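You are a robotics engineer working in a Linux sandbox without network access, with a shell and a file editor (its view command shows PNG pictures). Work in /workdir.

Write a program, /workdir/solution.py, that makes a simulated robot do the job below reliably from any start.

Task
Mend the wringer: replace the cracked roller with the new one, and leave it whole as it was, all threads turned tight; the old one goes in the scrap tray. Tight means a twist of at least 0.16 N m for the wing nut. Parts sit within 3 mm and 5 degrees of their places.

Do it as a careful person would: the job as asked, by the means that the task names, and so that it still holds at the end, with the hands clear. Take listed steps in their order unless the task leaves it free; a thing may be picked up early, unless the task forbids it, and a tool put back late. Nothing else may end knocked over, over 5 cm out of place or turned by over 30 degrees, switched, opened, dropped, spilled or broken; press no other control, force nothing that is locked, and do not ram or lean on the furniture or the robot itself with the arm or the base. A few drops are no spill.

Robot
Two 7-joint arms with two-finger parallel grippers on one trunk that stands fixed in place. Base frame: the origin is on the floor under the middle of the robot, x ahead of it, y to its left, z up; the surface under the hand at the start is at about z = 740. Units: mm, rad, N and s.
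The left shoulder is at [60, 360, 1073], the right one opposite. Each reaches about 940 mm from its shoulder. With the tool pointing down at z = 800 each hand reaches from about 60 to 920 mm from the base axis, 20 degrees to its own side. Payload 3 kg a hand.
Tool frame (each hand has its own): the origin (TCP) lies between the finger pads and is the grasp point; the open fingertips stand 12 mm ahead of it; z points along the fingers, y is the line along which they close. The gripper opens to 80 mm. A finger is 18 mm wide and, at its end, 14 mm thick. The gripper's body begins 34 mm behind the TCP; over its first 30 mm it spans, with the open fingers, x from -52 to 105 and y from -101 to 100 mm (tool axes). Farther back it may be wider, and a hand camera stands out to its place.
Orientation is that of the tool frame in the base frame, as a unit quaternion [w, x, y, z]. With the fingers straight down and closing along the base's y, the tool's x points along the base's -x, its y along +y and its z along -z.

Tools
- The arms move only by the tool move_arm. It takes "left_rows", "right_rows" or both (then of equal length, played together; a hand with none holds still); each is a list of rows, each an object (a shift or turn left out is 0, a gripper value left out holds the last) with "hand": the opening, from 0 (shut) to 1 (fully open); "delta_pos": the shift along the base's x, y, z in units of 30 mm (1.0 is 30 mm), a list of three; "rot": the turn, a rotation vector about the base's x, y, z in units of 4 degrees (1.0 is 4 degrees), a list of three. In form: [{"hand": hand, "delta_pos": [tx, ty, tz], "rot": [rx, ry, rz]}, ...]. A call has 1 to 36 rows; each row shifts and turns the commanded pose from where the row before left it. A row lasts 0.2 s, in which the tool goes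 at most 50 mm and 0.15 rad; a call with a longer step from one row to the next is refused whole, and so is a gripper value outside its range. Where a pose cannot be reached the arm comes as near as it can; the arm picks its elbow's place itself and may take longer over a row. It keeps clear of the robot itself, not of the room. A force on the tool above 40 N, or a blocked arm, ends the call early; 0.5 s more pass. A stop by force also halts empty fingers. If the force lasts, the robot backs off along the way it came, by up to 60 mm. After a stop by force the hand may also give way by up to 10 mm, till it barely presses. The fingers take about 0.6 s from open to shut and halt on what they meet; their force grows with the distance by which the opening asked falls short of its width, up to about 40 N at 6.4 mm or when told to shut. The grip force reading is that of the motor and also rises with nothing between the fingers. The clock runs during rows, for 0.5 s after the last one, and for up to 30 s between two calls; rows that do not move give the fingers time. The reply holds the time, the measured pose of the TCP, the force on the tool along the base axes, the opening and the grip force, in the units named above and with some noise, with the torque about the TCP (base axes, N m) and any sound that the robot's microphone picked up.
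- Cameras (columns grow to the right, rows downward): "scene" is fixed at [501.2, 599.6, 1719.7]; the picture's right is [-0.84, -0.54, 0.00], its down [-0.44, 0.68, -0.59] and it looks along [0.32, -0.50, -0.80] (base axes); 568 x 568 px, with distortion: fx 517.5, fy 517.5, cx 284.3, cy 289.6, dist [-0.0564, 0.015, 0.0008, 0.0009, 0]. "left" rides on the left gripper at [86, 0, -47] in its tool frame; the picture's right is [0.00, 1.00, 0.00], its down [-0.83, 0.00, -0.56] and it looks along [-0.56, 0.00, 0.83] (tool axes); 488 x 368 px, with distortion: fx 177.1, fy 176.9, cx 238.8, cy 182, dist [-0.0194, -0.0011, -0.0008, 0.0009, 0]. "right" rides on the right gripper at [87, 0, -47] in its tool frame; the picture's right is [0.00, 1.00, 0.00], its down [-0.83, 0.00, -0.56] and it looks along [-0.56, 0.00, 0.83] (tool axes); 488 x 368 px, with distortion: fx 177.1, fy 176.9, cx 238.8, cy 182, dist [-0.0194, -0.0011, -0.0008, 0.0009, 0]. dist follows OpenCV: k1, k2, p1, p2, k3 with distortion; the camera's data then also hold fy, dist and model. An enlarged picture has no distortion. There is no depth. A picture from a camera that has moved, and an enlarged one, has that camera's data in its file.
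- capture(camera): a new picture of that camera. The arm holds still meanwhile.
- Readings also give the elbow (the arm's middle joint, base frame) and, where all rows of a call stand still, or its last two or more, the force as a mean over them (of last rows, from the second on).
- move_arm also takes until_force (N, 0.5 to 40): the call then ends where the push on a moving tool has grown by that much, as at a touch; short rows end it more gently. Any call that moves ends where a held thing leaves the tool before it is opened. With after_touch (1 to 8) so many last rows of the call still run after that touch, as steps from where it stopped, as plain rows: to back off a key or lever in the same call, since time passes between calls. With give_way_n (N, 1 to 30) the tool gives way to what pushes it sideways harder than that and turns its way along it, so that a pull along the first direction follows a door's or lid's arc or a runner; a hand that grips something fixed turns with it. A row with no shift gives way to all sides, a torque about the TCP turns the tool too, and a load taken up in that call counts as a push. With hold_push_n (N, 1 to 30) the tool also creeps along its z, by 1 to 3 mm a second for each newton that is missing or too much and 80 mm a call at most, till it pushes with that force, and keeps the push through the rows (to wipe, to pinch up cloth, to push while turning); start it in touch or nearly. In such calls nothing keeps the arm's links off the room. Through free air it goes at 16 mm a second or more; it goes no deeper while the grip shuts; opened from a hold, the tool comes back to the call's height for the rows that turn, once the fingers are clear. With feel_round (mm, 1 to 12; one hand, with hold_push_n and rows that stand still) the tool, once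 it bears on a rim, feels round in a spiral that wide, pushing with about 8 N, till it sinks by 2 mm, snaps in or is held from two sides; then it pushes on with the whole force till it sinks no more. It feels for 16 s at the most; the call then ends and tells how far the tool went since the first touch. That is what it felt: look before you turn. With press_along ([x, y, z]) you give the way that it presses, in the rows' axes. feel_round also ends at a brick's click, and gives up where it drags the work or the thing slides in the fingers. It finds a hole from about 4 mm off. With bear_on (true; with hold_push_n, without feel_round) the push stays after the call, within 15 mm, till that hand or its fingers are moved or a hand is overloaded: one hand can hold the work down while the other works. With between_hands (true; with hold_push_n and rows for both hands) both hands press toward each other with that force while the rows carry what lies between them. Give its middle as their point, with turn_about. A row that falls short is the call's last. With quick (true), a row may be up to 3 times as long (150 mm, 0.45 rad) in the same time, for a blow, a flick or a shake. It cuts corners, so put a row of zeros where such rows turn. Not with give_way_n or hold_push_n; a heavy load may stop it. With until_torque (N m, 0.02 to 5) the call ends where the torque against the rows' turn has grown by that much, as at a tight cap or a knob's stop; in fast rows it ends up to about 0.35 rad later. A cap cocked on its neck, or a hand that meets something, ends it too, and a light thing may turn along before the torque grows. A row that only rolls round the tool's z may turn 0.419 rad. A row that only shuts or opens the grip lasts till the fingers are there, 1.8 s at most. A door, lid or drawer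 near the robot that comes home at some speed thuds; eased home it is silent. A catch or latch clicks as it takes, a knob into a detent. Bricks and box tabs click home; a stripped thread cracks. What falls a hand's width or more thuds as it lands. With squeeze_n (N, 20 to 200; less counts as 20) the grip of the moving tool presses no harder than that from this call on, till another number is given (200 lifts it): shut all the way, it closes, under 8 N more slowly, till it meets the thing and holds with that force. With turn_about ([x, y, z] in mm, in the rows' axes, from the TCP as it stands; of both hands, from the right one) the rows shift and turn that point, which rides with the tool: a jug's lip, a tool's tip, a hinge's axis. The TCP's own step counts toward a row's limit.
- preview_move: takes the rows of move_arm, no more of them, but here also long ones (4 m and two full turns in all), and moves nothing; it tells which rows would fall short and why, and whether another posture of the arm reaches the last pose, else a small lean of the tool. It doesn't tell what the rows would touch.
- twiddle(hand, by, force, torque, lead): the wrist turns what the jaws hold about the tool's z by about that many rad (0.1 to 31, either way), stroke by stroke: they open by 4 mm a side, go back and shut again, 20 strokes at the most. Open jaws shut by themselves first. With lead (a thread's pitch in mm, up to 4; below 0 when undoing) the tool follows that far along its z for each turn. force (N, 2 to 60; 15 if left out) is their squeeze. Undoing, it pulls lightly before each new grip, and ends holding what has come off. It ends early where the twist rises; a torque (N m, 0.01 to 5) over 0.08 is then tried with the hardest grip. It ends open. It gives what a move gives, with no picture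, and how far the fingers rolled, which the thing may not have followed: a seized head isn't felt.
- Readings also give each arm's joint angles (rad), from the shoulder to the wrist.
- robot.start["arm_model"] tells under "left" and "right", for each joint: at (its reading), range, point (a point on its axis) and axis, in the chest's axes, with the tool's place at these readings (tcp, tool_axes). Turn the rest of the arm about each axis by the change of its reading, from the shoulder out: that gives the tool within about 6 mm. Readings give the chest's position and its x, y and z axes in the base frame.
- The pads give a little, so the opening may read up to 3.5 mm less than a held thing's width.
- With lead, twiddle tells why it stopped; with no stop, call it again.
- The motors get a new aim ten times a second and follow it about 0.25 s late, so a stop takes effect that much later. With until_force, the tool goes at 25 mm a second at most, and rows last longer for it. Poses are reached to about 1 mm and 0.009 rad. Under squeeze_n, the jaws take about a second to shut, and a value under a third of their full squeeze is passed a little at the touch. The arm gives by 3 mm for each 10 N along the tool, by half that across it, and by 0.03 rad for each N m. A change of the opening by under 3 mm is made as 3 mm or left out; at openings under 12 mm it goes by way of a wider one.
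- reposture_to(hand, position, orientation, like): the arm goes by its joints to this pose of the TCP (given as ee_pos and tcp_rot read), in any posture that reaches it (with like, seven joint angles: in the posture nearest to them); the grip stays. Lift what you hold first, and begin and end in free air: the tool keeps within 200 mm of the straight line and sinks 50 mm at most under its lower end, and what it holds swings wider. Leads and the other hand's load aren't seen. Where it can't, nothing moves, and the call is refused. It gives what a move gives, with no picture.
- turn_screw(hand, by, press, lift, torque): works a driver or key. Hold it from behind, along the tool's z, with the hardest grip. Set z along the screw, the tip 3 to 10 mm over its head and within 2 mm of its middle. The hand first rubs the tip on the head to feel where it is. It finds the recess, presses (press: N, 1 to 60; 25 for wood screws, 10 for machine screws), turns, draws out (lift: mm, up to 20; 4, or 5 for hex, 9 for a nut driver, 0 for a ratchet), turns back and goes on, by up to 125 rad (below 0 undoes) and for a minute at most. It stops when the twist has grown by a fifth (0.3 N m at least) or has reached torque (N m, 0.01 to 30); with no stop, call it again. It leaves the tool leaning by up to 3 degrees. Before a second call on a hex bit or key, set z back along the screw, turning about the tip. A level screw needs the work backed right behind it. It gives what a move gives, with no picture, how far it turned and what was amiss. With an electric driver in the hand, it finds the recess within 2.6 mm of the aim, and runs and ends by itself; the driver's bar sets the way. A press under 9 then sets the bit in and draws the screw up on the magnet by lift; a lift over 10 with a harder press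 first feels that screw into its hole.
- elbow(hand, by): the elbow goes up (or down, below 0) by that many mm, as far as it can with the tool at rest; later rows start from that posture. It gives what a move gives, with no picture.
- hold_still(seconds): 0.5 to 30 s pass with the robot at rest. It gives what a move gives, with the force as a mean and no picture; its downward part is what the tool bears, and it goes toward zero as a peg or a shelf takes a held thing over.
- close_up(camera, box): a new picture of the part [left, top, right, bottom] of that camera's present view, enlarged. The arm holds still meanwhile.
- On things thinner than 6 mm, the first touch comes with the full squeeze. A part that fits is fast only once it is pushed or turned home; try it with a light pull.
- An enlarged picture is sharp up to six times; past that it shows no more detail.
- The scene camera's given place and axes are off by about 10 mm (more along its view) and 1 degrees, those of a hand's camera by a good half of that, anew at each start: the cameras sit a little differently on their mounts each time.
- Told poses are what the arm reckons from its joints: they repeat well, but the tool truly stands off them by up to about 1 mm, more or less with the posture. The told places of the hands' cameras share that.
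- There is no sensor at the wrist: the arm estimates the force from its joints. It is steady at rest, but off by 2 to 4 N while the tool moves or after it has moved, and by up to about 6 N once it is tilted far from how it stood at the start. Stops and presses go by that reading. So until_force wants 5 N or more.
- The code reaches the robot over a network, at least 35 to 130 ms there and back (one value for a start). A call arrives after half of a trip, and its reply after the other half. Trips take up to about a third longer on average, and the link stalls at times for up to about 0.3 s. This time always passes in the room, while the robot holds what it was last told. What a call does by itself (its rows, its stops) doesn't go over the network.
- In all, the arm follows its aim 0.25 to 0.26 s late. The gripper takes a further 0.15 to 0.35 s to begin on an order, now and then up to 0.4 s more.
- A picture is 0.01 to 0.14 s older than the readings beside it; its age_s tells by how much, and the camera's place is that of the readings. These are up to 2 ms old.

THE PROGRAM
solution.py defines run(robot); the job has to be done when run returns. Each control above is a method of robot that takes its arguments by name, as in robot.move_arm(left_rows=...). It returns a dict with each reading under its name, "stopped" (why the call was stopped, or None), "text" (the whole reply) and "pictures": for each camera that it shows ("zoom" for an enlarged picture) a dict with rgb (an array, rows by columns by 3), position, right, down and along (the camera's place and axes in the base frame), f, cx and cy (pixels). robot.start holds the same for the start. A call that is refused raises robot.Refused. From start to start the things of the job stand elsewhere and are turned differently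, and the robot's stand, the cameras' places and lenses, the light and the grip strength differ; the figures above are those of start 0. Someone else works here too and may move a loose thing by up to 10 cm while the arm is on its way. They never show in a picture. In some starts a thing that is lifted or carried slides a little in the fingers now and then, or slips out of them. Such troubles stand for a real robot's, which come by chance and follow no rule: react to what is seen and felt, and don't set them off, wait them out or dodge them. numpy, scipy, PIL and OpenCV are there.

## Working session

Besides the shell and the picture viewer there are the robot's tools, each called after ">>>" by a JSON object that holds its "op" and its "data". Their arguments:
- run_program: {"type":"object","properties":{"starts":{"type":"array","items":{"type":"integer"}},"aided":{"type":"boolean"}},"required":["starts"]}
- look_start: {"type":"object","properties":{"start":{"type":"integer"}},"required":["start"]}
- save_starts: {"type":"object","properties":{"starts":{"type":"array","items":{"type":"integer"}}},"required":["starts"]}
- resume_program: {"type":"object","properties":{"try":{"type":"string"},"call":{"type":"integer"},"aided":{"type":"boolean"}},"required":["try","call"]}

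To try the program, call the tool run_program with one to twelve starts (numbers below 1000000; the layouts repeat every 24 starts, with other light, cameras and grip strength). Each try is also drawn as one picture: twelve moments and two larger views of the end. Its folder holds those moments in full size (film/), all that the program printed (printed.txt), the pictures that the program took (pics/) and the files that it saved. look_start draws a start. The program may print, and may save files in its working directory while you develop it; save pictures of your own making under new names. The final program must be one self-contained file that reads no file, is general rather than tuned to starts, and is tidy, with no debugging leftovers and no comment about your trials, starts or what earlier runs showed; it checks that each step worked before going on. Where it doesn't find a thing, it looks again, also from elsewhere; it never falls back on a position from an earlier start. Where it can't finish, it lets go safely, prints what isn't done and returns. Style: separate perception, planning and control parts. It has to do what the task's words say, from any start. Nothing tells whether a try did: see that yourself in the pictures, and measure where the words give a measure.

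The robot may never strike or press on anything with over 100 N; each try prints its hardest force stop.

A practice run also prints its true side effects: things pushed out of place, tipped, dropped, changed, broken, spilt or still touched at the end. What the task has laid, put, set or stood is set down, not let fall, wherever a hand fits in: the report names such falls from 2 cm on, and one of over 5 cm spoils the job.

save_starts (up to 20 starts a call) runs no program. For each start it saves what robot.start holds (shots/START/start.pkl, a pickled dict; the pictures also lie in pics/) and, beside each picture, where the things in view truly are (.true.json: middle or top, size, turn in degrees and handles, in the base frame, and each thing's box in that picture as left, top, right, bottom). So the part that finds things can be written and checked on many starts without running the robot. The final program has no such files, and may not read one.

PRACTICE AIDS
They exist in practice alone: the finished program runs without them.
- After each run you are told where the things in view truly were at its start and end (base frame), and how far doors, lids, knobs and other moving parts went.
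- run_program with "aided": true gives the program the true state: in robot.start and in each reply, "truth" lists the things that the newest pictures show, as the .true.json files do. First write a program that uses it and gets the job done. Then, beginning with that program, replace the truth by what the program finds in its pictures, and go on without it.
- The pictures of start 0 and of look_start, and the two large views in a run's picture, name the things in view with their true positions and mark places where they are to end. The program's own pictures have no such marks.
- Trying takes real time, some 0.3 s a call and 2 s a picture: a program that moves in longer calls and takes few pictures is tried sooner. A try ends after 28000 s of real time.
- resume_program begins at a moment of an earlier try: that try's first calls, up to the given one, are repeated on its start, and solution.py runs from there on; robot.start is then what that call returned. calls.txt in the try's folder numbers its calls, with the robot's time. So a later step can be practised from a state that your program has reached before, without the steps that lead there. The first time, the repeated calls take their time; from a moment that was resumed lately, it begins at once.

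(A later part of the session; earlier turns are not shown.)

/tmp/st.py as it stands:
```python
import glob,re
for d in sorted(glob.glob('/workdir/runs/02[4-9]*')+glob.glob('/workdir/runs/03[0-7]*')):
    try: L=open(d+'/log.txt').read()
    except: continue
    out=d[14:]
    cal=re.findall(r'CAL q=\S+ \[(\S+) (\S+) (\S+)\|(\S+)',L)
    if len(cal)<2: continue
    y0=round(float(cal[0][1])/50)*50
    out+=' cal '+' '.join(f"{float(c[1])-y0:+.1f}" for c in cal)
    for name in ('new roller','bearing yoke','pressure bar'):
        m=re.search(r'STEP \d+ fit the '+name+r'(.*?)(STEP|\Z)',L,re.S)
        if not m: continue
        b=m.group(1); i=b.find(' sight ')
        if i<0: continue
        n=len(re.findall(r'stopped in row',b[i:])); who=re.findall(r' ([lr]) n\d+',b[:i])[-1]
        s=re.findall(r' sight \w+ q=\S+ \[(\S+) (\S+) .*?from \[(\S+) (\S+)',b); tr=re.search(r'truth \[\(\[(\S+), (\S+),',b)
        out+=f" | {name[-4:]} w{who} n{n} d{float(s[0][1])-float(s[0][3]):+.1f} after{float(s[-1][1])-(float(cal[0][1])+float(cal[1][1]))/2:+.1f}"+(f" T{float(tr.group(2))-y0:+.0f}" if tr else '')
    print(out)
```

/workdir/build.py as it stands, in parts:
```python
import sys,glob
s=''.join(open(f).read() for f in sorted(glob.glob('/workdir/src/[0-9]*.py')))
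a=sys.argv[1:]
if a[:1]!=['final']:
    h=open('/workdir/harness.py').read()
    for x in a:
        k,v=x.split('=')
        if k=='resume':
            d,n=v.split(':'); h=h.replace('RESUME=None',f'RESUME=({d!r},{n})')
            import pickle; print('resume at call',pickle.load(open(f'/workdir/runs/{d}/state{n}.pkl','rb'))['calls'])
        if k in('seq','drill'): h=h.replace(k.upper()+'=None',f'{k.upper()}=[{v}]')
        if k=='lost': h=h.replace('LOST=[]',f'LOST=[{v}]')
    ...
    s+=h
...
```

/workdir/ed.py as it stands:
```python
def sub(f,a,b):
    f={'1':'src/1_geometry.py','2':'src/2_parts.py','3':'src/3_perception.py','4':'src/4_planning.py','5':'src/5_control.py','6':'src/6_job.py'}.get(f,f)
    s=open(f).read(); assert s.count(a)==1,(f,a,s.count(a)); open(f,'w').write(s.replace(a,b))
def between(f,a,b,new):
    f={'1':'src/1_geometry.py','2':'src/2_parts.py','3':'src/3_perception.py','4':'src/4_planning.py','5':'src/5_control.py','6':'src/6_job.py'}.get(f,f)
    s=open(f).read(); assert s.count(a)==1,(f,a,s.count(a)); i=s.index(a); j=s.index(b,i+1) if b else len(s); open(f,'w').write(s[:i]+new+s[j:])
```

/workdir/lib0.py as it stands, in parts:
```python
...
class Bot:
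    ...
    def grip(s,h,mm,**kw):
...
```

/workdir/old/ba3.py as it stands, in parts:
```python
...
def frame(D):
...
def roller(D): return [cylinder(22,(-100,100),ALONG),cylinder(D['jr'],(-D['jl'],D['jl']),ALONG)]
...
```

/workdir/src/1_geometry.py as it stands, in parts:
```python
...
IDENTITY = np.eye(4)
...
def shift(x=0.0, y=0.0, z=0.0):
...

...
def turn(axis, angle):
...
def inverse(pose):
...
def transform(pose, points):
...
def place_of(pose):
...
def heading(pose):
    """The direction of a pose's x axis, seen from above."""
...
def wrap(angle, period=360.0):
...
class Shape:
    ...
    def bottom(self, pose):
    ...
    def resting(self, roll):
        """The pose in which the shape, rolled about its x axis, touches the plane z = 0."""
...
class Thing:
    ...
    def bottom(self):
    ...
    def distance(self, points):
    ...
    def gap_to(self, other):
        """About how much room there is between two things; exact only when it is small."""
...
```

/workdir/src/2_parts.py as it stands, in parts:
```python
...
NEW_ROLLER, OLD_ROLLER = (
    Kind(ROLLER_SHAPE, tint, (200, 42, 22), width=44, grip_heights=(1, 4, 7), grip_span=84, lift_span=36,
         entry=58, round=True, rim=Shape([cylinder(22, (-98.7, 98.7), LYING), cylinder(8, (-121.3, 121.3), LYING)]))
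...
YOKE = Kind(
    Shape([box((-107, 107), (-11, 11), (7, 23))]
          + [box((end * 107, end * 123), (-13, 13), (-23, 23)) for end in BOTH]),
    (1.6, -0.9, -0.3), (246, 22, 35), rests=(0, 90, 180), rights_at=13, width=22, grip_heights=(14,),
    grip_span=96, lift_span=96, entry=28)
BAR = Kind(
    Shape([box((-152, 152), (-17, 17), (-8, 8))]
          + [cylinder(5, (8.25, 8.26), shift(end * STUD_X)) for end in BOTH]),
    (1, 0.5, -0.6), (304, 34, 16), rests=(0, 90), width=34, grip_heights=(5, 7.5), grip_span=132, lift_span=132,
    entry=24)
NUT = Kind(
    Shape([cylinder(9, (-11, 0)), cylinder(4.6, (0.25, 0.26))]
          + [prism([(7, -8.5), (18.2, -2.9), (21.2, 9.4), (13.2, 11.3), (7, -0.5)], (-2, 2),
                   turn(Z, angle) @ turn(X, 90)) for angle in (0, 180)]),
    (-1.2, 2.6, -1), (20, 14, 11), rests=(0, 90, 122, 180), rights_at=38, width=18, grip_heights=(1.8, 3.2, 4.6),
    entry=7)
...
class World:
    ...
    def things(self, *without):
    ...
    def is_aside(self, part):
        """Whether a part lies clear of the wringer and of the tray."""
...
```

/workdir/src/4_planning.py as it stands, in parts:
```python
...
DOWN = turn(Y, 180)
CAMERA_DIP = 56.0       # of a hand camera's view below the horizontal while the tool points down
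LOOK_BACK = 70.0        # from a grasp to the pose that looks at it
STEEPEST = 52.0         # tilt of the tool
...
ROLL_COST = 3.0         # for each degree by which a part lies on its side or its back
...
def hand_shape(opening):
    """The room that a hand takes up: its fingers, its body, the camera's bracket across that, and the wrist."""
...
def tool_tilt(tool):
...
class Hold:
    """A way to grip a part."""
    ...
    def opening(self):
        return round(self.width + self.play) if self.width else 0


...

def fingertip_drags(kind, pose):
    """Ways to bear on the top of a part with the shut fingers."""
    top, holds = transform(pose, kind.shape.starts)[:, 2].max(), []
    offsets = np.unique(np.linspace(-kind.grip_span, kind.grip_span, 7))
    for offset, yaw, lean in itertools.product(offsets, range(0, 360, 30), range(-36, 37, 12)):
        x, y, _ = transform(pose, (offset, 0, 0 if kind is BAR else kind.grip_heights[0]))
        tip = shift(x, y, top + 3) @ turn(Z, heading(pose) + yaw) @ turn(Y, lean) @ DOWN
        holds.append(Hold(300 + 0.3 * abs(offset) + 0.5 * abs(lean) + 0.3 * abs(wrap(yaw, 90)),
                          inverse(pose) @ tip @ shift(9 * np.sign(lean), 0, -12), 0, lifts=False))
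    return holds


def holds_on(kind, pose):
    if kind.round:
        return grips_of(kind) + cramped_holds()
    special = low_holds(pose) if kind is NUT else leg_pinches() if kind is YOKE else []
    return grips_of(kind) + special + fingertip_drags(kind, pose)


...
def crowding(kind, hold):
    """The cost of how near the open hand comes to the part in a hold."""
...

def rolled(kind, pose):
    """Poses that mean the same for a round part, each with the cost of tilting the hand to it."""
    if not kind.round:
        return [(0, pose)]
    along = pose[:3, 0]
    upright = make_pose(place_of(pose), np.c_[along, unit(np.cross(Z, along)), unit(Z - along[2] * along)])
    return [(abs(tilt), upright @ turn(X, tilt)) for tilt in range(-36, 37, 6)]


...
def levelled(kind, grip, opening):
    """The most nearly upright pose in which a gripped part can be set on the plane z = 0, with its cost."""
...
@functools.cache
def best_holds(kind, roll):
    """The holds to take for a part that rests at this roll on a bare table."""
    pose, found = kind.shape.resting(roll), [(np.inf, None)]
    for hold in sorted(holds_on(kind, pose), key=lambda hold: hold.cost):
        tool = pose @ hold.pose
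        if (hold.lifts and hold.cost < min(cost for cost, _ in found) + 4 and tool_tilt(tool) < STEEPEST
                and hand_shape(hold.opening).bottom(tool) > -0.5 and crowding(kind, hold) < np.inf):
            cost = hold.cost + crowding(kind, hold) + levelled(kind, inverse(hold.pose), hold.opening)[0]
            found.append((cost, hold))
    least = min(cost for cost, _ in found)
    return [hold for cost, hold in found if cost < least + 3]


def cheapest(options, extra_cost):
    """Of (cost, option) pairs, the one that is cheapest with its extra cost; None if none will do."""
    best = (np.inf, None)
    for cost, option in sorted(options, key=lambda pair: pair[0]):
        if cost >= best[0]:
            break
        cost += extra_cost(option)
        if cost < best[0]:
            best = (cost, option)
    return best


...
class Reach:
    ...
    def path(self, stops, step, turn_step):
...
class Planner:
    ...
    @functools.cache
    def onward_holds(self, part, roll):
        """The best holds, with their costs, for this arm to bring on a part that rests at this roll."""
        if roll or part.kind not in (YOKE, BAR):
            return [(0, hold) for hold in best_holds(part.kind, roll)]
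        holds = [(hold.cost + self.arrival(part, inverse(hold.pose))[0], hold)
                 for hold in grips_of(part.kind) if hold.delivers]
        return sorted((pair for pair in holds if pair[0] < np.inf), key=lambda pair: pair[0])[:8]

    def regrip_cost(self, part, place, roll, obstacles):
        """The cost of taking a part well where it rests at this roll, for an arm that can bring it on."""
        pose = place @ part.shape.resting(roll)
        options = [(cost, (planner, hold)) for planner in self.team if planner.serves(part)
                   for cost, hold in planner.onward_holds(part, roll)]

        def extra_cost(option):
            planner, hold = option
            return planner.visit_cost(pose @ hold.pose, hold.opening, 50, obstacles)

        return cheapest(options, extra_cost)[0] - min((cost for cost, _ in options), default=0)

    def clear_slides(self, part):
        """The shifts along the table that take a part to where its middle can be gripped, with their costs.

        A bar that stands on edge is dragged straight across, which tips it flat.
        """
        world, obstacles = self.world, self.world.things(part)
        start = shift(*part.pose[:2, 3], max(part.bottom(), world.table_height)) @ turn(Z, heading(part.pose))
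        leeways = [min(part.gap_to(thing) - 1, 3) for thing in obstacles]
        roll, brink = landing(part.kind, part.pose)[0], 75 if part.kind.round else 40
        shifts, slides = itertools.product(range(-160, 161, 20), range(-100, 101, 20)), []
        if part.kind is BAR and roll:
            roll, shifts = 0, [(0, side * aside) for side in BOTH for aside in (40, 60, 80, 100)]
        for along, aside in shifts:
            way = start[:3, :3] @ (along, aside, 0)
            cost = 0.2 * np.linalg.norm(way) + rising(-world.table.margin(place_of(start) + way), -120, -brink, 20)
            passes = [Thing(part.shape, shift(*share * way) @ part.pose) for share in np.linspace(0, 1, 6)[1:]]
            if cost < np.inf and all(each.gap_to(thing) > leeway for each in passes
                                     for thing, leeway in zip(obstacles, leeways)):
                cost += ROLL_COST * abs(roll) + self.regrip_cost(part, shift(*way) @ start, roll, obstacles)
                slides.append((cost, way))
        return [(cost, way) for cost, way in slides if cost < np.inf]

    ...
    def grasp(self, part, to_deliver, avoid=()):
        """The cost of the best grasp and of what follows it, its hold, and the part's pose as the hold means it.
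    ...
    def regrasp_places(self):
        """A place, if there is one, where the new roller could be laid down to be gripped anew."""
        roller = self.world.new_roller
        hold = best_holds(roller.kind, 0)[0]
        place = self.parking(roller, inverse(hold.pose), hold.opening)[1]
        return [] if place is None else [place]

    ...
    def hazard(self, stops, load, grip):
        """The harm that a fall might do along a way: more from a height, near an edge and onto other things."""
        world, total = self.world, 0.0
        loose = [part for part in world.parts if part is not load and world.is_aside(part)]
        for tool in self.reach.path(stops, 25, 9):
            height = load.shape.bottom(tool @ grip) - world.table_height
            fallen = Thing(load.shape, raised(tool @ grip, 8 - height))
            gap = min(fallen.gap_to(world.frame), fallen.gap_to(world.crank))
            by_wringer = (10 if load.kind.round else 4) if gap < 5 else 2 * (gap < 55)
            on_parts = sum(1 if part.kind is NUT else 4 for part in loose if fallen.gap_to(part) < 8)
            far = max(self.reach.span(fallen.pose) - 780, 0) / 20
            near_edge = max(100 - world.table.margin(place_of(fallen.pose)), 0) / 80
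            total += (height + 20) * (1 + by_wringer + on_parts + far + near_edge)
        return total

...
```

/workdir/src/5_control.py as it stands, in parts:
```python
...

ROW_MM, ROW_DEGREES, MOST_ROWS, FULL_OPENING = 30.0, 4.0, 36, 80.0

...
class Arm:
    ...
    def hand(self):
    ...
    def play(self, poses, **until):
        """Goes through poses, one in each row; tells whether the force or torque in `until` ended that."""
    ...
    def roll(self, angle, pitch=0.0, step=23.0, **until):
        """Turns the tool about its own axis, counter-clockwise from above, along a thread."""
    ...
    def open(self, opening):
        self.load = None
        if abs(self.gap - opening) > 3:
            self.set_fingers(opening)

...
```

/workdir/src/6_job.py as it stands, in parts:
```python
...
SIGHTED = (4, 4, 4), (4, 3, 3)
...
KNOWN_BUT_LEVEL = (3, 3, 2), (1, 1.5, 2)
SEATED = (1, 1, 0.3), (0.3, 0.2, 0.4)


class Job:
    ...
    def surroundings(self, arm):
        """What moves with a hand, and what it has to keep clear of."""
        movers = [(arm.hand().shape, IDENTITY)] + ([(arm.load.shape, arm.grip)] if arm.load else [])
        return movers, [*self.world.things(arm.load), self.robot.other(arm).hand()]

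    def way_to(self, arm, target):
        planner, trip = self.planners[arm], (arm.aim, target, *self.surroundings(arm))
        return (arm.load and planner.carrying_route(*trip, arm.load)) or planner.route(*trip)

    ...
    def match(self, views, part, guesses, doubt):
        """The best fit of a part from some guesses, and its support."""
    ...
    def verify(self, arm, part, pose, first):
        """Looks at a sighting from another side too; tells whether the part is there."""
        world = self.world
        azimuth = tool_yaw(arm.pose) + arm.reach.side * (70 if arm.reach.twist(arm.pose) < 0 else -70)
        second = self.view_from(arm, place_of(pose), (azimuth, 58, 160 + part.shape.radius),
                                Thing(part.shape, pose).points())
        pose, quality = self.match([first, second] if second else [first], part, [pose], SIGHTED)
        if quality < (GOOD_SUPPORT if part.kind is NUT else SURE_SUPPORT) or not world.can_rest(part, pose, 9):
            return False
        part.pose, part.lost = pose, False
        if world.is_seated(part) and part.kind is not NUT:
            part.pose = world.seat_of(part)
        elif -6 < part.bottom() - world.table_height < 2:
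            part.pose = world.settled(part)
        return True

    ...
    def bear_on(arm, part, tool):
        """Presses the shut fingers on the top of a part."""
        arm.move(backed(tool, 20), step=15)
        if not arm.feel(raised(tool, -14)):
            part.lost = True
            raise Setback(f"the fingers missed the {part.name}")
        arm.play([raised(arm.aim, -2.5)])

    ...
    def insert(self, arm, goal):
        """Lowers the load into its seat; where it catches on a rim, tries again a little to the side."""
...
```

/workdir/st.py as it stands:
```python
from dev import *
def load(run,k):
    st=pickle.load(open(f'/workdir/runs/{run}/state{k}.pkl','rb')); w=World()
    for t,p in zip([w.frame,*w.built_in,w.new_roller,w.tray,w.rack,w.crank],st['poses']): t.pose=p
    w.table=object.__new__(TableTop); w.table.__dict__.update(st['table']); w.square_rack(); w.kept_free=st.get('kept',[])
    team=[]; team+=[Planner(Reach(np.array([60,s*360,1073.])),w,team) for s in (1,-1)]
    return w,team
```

```bash
cd /workdir && cat > t13.py <<'E'
from st import *
rng=np.random.default_rng(int(sys.argv[1])); res=[]
runs=['065_start210','065_start207','065_start204','065_start206','065_start212','065_start205']
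for run in runs:
    w,team=load(run,9)
    for k in range(int(sys.argv[2])):
        n=w.nuts[k%2]; keep=n.pose
        while True:
            x=(1-2*(k%2))*rng.uniform(60,230); y=rng.uniform(-110,110); roll=rng.choice([0,90,90,90,122]); hd=rng.uniform(0,360)
            n.pose=w.frame.pose@shift(x,y,0)@turn(Z,hd)@NUT.shape.resting(roll)
            g=n.gap_to(w.frame)
            if 1<g<45 and min(n.gap_to(t) for t in w.things(n))>1 and w.frame.distance(place_of(n.pose))>5: break
        t0=time.process_time(); c,h,_=min((p.grasp(n,True) for p in team),key=lambda r:r[0]); 
        res.append((c<np.inf,)); print(run[-3:],round(x),round(y),roll,round(hd),'gap',round(g),'cost',round(c,0),h and (round(h.width),h.opening,h.lifts),f'{time.process_time()-t0:.1f}s',flush=True)
        n.pose=keep
print(np.mean(res),len(res))
E
(timeout 550 python3 t13.py 1 8 > /tmp/a1.txt &) ; sleep 3; python3 - <<'E'
import sys; sys.path.insert(0,'/workdir')
from ed import *
sub('2',"grip_span=84, lift_span=36,","grip_span=84, lift_span=24,")
sub('4',"""        return round(self.width + self.play) if self.width else 0
""","""        return round(self.width + self.play)
""")
between('4',"def fingertip_drags(","def holds_on(",'''def fingertip_drags(kind, pose):
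    """Ways to bear on the top of a part: with the shut fingers, or on a nut with one finger of the open hand."""
    top, holds = transform(pose, kind.shape.starts)[:, 2].max(), []
    offsets = np.unique(np.linspace(-kind.grip_span, kind.grip_span, 7))
    fingers, leans = ((0, 1, -1), range(-36, 37, 6)) if kind is NUT else ((0,), range(-36, 37, 12))
    for offset, yaw, lean, finger in itertools.product(offsets, range(0, 360, 30), leans, fingers):
        x, y, _ = transform(pose, (offset, 0, {BAR: 0, NUT: -3}.get(kind, kind.grip_heights[0])))
        tip = shift(x, y, top + 3) @ turn(Z, heading(pose) + yaw) @ turn(Y, lean) @ DOWN
        holds.append(Hold(300 + 0.3 * abs(offset) + 0.5 * abs(lean) + 0.3 * abs(wrap(yaw, 90)) + 40 * abs(finger),
                          inverse(pose) @ tip @ shift(9 * np.sign(lean), finger * (FULL_OPENING / 2 + 7), -12), 0,
                          lifts=False, play=FULL_OPENING * abs(finger)))
    return holds


''')
between('4',"def best_holds(","def cheapest(",'''def best_holds(kind, roll, slack=3):
    """The best holds for a part that rests at this roll on a bare table, each with its cost over the very best."""
    pose, least, found = kind.shape.resting(roll), np.inf, []
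    for hold in sorted(holds_on(kind, pose), key=lambda hold: hold.cost):
        tool = pose @ hold.pose
        if (hold.lifts and hold.cost < least + slack and tool_tilt(tool) < STEEPEST
                and hand_shape(hold.opening).bottom(tool) > -0.5 and crowding(kind, hold) < np.inf):
            cost = hold.cost + crowding(kind, hold) + levelled(kind, inverse(hold.pose), hold.opening)[0]
            found.append((cost, hold))
            least = min(least, cost)
    return [(cost - least, hold) for cost, hold in found if cost < least + slack]


''')
sub('4','''    def onward_holds(self, part, roll):
        """The best holds, with their costs, for this arm to bring on a part that rests at this roll."""
        if roll or part.kind not in (YOKE, BAR):
            return [(0, hold) for hold in best_holds(part.kind, roll)]
''','''    def onward_holds(self, part, roll, slack):
        """The best holds, with their costs, for this arm to bring on a part that rests at this roll."""
        if roll or part.kind not in (YOKE, BAR):
            return best_holds(part.kind, roll, slack)
''')
sub('4',"def regrip_cost(self, part, place, roll, obstacles):","def regrip_cost(self, part, place, roll, obstacles, slack=3):")
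sub('4',"planner.onward_holds(part, roll)]","planner.onward_holds(part, roll, slack)]")
sub('4',"""                cost += ROLL_COST * abs(roll) + self.regrip_cost(part, shift(*way) @ start, roll, obstacles)
                slides.append((cost, way))
""","""                cost += self.regrip_cost(part, shift(*way) @ start, roll, obstacles, 3 + ROLL_COST * abs(roll))
                slides.append((cost + ROLL_COST * abs(roll), way))
""")
sub('4',"hold = best_holds(roller.kind, 0)[0]\n","_, hold = best_holds(roller.kind, 0)[0]\n")
sub('4',"LOOK_BACK = 70.0 ","FULL_OPENING = 80.0\nLOOK_BACK = 70.0 ")
sub('5',"ROW_MM, ROW_DEGREES, MOST_ROWS, FULL_OPENING = 30.0, 4.0, 36, 80.0","ROW_MM, ROW_DEGREES, MOST_ROWS = 30.0, 4.0, 36")
sub('5',"""        self.load = None
        if abs(self.gap - opening) > 3:""","""        self.load, opening = None, min(opening, FULL_OPENING)
        if abs(self.gap - opening) > 3:""")
sub('6','''        """Presses the shut fingers on the top of a part."""''','''        """Presses a fingertip on the top of a part."""''')
E
timeout 550 python3 t13.py 1 8 > /tmp/a2.txt; paste /tmp/a1.txt <(cut -d' ' -f8- /tmp/a2.txt) | cut -c1-130; tail -1 /tmp/a2.txt
```

```text
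210 147 99 0 342 gap 38 cost 238.0 (42, 64, True) 1.5s	cost 238.0 (42, 64, True) 1.5s
210 -87 103 90 42 gap 32 cost 647.0 (42, 64, True) 9.9s	cost 647.0 (42, 64, True) 17.1s
210 166 61 90 221 gap 2 cost 683.0 (22, 44, True) 2.7s	cost 683.0 (22, 44, True) 6.7s
210 -199 40 90 69 gap 23 cost inf None 0.5s	cost 967.0 (0, 0, False) 2.6s
210 196 -68 90 29 gap 23 cost 708.0 (37, 59, True) 0.8s	cost 708.0 (37, 59, True) 2.0s
210 -205 79 122 170 gap 28 cost 547.0 (42, 64, True) 8.7s	cost 547.0 (42, 64, True) 15.2s
210 107 -108 122 232 gap 26 cost inf None 0.1s	cost inf None 0.2s
210 -182 74 122 77 gap 16 cost 696.0 (25, 47, True) 2.7s	cost 696.0 (25, 47, True) 12.5s
207 169 67 90 347 gap 12 cost 603.0 (42, 64, True) 3.5s	cost 603.0 (42, 64, True) 7.6s
207 -160 -105 122 242 gap 32 cost inf None 0.3s	cost 1165.0 (0, 80, False) 3.6s
207 216 72 90 238 gap 32 cost 622.0 (22, 44, True) 2.7s	cost 622.0 (22, 44, True) 8.7s
207 -201 -96 90 59 gap 34 cost 823.0 (40, 62, True) 1.9s	cost 823.0 (40, 62, True) 2.8s
207 132 -87 0 228 gap 18 cost inf None 0.2s	cost inf None 0.6s
207 -192 64 90 215 gap 18 cost 341.0 (42, 64, True) 0.7s	cost 341.0 (42, 64, True) 0.8s
207 216 42 90 180 gap 35 cost 452.0 (42, 64, True) 0.5s	cost 452.0 (42, 64, True) 0.6s
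207 -99 75 0 140 gap 11 cost 419.0 (18, 40, True) 1.3s	cost 419.0 (18, 40, True) 1.4s
204 94 107 90 130 gap 35 cost 361.0 (42, 64, True) 2.3s	cost 361.0 (42, 64, True) 4.5s
204 -96 89 90 109 gap 26 cost 639.0 (28, 50, True) 4.1s	cost 639.0 (28, 50, True) 10.1s
204 163 67 90 131 gap 6 cost 347.0 (42, 64, True) 1.0s	cost 347.0 (42, 64, True) 1.7s
204 -189 -104 90 161 gap 44 cost inf None 0.1s	cost inf None 1.0s
204 163 79 0 217 gap 17 cost 244.0 (18, 40, True) 1.1s	cost 244.0 (18, 40, True) 1.5s
204 -73 102 90 279 gap 31 cost 624.0 (22, 44, True) 5.8s	cost 624.0 (22, 44, True) 14.0s
204 222 -76 90 184 gap 38 cost 693.0 (22, 44, True) 0.9s	cost 693.0 (22, 44, True) 3.3s
204 -68 -72 90 69 gap 9 cost inf None 0.1s	cost inf None 0.2s
206 195 38 122 304 gap 15 cost 667.0 (42, 64, True) 1.3s	cost 667.0 (42, 64, True) 8.8s
206 -63 -92 0 78 gap 24 cost inf None 0.2s	cost inf None 0.6s
206 64 72 122 22 gap 10 cost 797.0 (40, 62, True) 1.5s	cost 797.0 (40, 62, True) 8.6s
206 -76 102 90 122 gap 35 cost 582.0 (40, 62, True) 5.2s	cost 582.0 (40, 62, True) 13.2s
206 209 -18 90 334 gap 20 cost 637.0 (22, 44, True) 5.1s	cost 637.0 (22, 44, True) 8.6s
206 -166 -84 0 41 gap 20 cost 274.0 (18, 40, True) 2.1s	cost 274.0 (18, 40, True) 2.4s
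206 139 -90 90 222 gap 18 cost inf None 0.1s	cost inf None 0.8s
206 -64 -96 90 347 gap 32 cost inf None 0.1s	cost 1333.0 (0, 80, False) 1.0s
212 170 98 0 272 gap 31 cost 0.0 (18, 40, True) 0.9s	cost 0.0 (18, 40, True) 1.1s
212 -71 -73 90 100 gap 6 cost inf None 0.1s	cost inf None 0.4s
212 158 103 90 165 gap 44 cost 340.0 (42, 64, True) 1.2s	cost 340.0 (42, 64, True) 1.4s
212 -202 -98 90 202 gap 36 cost 657.0 (22, 44, True) 4.8s	cost 657.0 (22, 44, True) 7.3s
212 221 33 0 24 gap 32 cost 16.0 (18, 40, True) 0.7s	cost 16.0 (18, 40, True) 1.7s
212 -69 -63 90 50 gap 3 cost inf None 0.2s	cost inf None 0.5s
212 169 -100 90 25 gap 41 cost inf None 0.1s	cost 1181.0 (0, 80, False) 0.9s
212 -187 -82 90 299 gap 24 cost 385.0 (42, 64, True) 3.0s	cost 385.0 (42, 64, True) 3.2s
205 107 91 90 109 gap 27 cost 582.0 (40, 62, True) 3.5s	cost 582.0 (40, 62, True) 9.6s
205 -69 72 0 293 gap 7 cost 276.0 (18, 40, True) 4.8s	cost 276.0 (18, 40, True) 5.1s
205 217 36 90 159 gap 33 cost 631.0 (22, 44, True) 2.4s	cost 631.0 (22, 44, True) 8.3s
205 -175 -65 0 196 gap 12 cost 441.0 (18, 40, True) 2.1s	cost 441.0 (18, 40, True) 2.4s
205 133 -83 90 348 gap 17 cost inf None 0.2s	cost inf None 0.4s
205 -178 73 122 340 gap 11 cost 747.0 (28, 50, True) 3.5s	cost 747.0 (28, 50, True) 16.9s
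205 198 105 90 71 gap 39 cost 364.0 (42, 64, True) 4.1s	cost 364.0 (42, 64, True) 6.6s
205 -125 107 122 108 gap 31 cost 663.0 (28, 50, True) 12.6s	cost 663.0 (28, 50, True) 26.3s
0.7291666666666666 48	
0.8125 48
```

```bash
cd /workdir && python3 - <<'E'
import sys; sys.path.insert(0,'/workdir')
from ed import *
sub('4',"def rolled(kind, pose):",'''def sagged(grip):
    """How a heavy part may come to hang in the fingers: by a degree for each mm that it is held off its middle."""
    return turn(Y, -grip[0, 3]) @ grip


def rolled(kind, pose):''')
sub('6',"""        movers = [(arm.hand().shape, IDENTITY)] + ([(arm.load.shape, arm.grip)] if arm.load else [])
        return movers,""","""        movers = [(arm.hand().shape, IDENTITY)]
        if arm.load and arm.load.kind.round:
            movers.append((arm.load.shape, sagged(arm.grip)))
        if arm.load:
            movers.append((arm.load.shape, arm.grip))
        return movers,""")
sub('4',"loose = [part for part in world.parts if part is not load and world.is_aside(part)]","loose = [world.tray] + [part for part in world.parts if part is not load and world.is_aside(part)]")
sub('6','''        """Looks at a sighting from another side too; tells whether the part is there."""
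''','''        """Looks at a sighting from another side too; tells whether the part is there.

        Two views never agree exactly, so each may also confirm the pose alone, with a little play.
        """
''')
sub('6',"""        pose, quality = self.match([first, second] if second else [first], part, [pose], SIGHTED)
""","""        views = [first, second] if second else [first]
        pose, quality = self.match(views, part, [pose], SIGHTED)
        quality = max(quality, np.mean([self.match([view], part, [pose], MEASURED)[1] for view in views]))
""")
sub('6',"SEATED = (1, 1, 0.3), (0.3, 0.2, 0.4)\n","MEASURED = (1, 1, 1), (0.3, 0.3, 0.3)\nSEATED = (1, 1, 0.3), (0.3, 0.2, 0.4)\n")
E
sed -n 1,40p t2.py; timeout 560 python3 t2.py 2>&1 | tail -26 | cut -c1-190
```

```text
# offline planning check on all layouts
exec(open('/workdir/dev.py').read())
class T0(TableTop):
    def __init__(s,c):
        s.grid=level_grid(c,900,740,6); g=s.grid-[c[0],c[1],0]
        s.to_edge=6*cv2.distanceTransform(np.uint8((g[...,0]>-210)&(g[...,0]<300)&(abs(g[...,1])<670)),cv2.DIST_L2,5); s.sides=(c[1]-670,c[1]+670)
def setup(s):
    L=layout(s); w=World(); c=L['pressure bar']['centre']; w.set_wringer(shift(c[0],c[1],740)@turn(Z,90)); w.table=T0(c)
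    t=L['new roller']; w.new_roller.pose=shift(*t['centre'])@turn(Z,t['yaw']); t=L['scrap']; w.tray.pose=shift(*t['top'][:2],740)@turn(Z,t['yaw']); w.rack.pose=shift(c[0]+38,c[1]+318.5,740); w.square_rack()
    team=[]; team+=[Planner(Reach(np.array([60,sg*360.,1073])),w,team) for sg in (1,-1)]
    return w,dict(zip('lr',team)),c
def move(w,P,c,part,deliver):
    out=''
    for _ in range(4):
        pl={h:P[h].grasp(part,deliver) for h in P}; h=min(pl,key=lambda h:pl[h][0]+0.05*abs(part.pose[1,3]-P[h].reach.shoulder[1])); cost,hold,pose=pl[h]
        if hold is None: return out+'NONE '
        g=inverse(hold.pose); out+=f"{h}{cost:.0f}"+(f"[o{g[0,3]:.0f} t{tool_tilt(pose@hold.pose):.0f}]" if hold.cost>0 or tool_tilt(pose@hold.pose)>1 else '')
        if not hold.lifts:
            way=P[h].slide(part,pose@hold.pose,hold.opening,P[h].clear_slides(part))[1]; part.pose=shift(*way)@part.pose; out+=f"~{way[:2].round()}"; continue
        goal=P[h].arrival(part,g)[1] if deliver and hold.delivers else None
        if goal is not None: part.pose=goal; return out+' '
        p=P[h].parking(part,g,hold.opening)[1]
        if p is None: return out+'NOPARK '
        out+=f"({p[0,3]-c[0]:.0f},{p[1,3]-c[1]:.0f},{heading(p):.0f}"+(f" res{slant(p):.0f} t{tool_tilt(p@hold.pose):.0f})" if slant(p)>1 and not part.kind.round else ')')
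        rest=0 if part.kind.round or slant(p)<(40 if part.kind is NUT else 19) else 90
        part.pose=shift(*p[:2,3],740)@turn(Z,heading(p))@part.shape.resting(rest)
        if not deliver: return out+' '
    return out+'LOOP '
if sys.argv[0].endswith('t2.py'):
  for s in map(int,sys.argv[1:]) if sys.argv[1:] else range(24):
    t0=time.time(); w,P,c=setup(s); w.kept_free=P['l'].regrasp_places(); out=f'{s} K{np.round(w.kept_free[0][:2,3]-c[:2])} '
    for part in w.built_in[:4]: out+=move(w,P,c,part,False)
    out+='| '
    for part in (w.old_roller,w.new_roller,w.yoke,w.bar,*w.nuts): out+=move(w,P,c,part,True)
    print(out,'%.0fs'%(time.time()-t0),flush=True)
0 K[ 14. 492.] l35(-106,528,60) r25(-94,-216,30) r63[o-11 t6](38,-516,15) l78[o1 t6](-142,0,90) | r36[o12 t12] l20[o12 t0] l22[o1 t6] r26[o-11 t6] l0 r0  33s
1 K[ 16. 492.] l35(-116,528,90) r28(88,-432,105) r41(40,-516,-15) l55(76,468,165) | r20[o12 t0] l9[o12 t0] l0 r0 l0 r0  33s
2 K[-106.  432.] l30(2,480,90) r36(-94,-204,30) l75(-154,-12,90) l66(-82,432,90) | r31[o12 t24] l13[o12 t0] l9 l11 l0 r6  23s
3 K[ 16. 492.] l21(-116,324,90) r20(-104,-264,60) r34(40,-468,30) l55(16,468,180) | r115[o-12 t0] l302[o-72 t6]~[-98. -17.]l7[o12 t0] l0 r0 l0 r0  33s
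4 K[ 26. 492.] l19(-106,216,120) r25(-106,-384,75) r61[o-11 t6](38,-480,15) l76[o1 t6](-142,420,90) | r85[o23 t19] l51[o-12 t0] l22[o1 t6] r26[o-11 t6] l0 r0  19s
5 K[ 52. 492.] l17(-116,240,90) r21(-92,-228,15) l56(40,492,165) l53(-152,0,90) | r15[o12 t6] l25[o0 t0] l0 l0 l0 r0  21s
6 K[ 14. 492.] l35(-118,408,105) r37(-94,-204,15) l73(-154,0,90) l64(26,480,165) | r37[o12 t24] l24[o12 t6] l9 l11 l0 r6  37s
7 K[ 16. 492.] l25(-116,384,90) r21(-92,-228,15) r40(40,-516,15) r51(-116,-384,90) | r22[o12 t0] l15[o12 t0] r0 r0 l0 r0  22s
8 K[ 52. 492.] l19(-116,264,90) r30(76,-468,105) r54(28,-540,-15) l39(-116,456,90) | r7[o12 t0] l71[o-12 t13] l0 r0 l0 r0  18s
9 K[ 16. 492.] l32(-104,180,135) r22(-104,-228,30) r39(40,-528,15) r47(-116,-396,90) | r20[o24 t0] l23[o12 t0] r0 r0 l0 r0  30s
10 K[ 14. 492.] l37(-106,96,180) r35(-106,-444,90) l88(-154,-96,90) l79(26,516,150) | r31[o12 t24] l19[o12 t0] l11[o-12 t0] l11 l0 r6  20s
11 K[ 16. 492.] l38(-104,84,180) r24(-92,-216,15) r46(40,-528,-0) l55(88,468,165) | r7[o12 t0] l13[o12 t0] l0 r0 l0 r0  34s
12 K[ 14. 492.] l19(-106,216,120) r28(-94,-228,15) l73(-154,0,90) l60(-106,432,90) | r51[o12 t24] l43[o12 t18] l9 l11 l0 r6  25s
13 K[ 16. 492.] l36(-68,528,180) r30(-92,-468,90) l60(-152,0,90) l62(64,468,180) | r26[o12 t18] l10[o12 t0] l0 l0 l0 r0  35s
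14 K[ 16. 492.] l25(-116,384,90) r30(-92,-456,75) r39(40,-528,15) r59(52,-456,15) | r7[o12 t0] r70[o22 t13] r0 r0 l0 r0  21s
15 K[-104.  432.] l24(-104,204,120) r21(-104,-252,60) l60(-152,-12,90) r51(-116,-444,90) | r26[o12 t6] l7[o12 t0] r10 l0 l0 r0  19s
16 K[ 16. 492.] l20(-116,228,90) r22(-92,-228,15) r39(52,-528,15) r53(-152,0,90) | r7[o12 t0] l21[o12 t0] r0 r0 l0 r0  13s
17 K[ 16. 492.] l25(-116,384,90) r29(28,-456,90) r58(40,-528,-15) r53(-152,0,90) | r24[o24 t0] r28[o23 t6] r0 r0 l0 r0  20s
18 K[-104.  432.] l30(16,480,90) r30(-8,-468,105) r48(52,-528,15) r53(-152,0,90) | r7[o12 t0] l15[o12 t0] r0 r0 l0 r0  21s
19 K[ 14. 492.] l41(-106,528,60) r30(-82,-468,105) r66(26,-528,15) r64(-142,0,90) | r13[o12 t6] l31[o12 t0] r9 r14[o1 t6] l6 r0  36s
20 K[ 16. 492.] l35(-116,528,90) r29(-104,-444,90) r38(40,-516,15) r53(-152,12,90) | r14[o12 t0] l26[o12 t0] r0 r0 l0 r0  34s
```

```bash
cd /workdir && python3 build.py resume=065_start210:9
```

```text
resume at call 447
2357 lines
```

>>> {"op": "resume_program", "data": {"try": "065_start210", "call": 447}}

```text
start 210: the program ran to its end; ended at 1444 s after 330 calls; force stops 0; side effects: none; picture: runs/066_start210/film.png
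truly, at the start (base frame, mm): new roller middle [574.0, 314.0, 762.0], turned 87.0 degrees; bearing yoke middle [720.0, -50.0, 875.0], turned -90.0 degrees; pressure bar middle [720.0, -50.0, 906.0], turned -90.0 degrees; wing nut middle [720.0, 84.0, 926.0], turned -90.0 degrees; wing nut middle [720.0, -184.0, 926.0], turned -90.0 degrees; cracked roller middle [720.0, -50.0, 844.0], turned -90.0 degrees; scrap top [795.0, -366.0, 744.0], turned -5.0 degrees
truly, at the end (base frame, mm): new roller middle [720.0, -49.0, 844.0], turned 90.0 degrees; bearing yoke middle [720.0, -49.0, 875.0], turned 90.0 degrees; pressure bar middle [719.0, -49.0, 906.0], turned -90.0 degrees; wing nut middle [720.0, 84.0, 926.0], turned -159.0 degrees; wing nut middle [720.0, -184.0, 926.0], turned -68.0 degrees; cracked roller middle [798.0, -365.0, 766.0], turned 175.0 degrees; scrap top [795.0, -366.0, 744.0], turned -5.0 degrees; scrap tray middle [795.0, -366.0, 752.0], turned -5.0 degrees
truly, parts that move: wringer crank turns from 0 (shut) to 360 (open) degrees: 0 at the start, 0 to 0 on the way, 0 at the end
TRACE slide_clear ['left', 'left wing nut', 0]
Setback (screw on the left wing nut): the left wing nut slipped out of the fingers.
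Setback (screw on the left wing nut): stopped in row 15 (left hand): the held thing left the tool; the commanded pose is now the measured one.
The wringer is mended.
```

```bash
cd /workdir && cp -r src old/src_v14 && python3 build.py
```

```text
2357 lines
```

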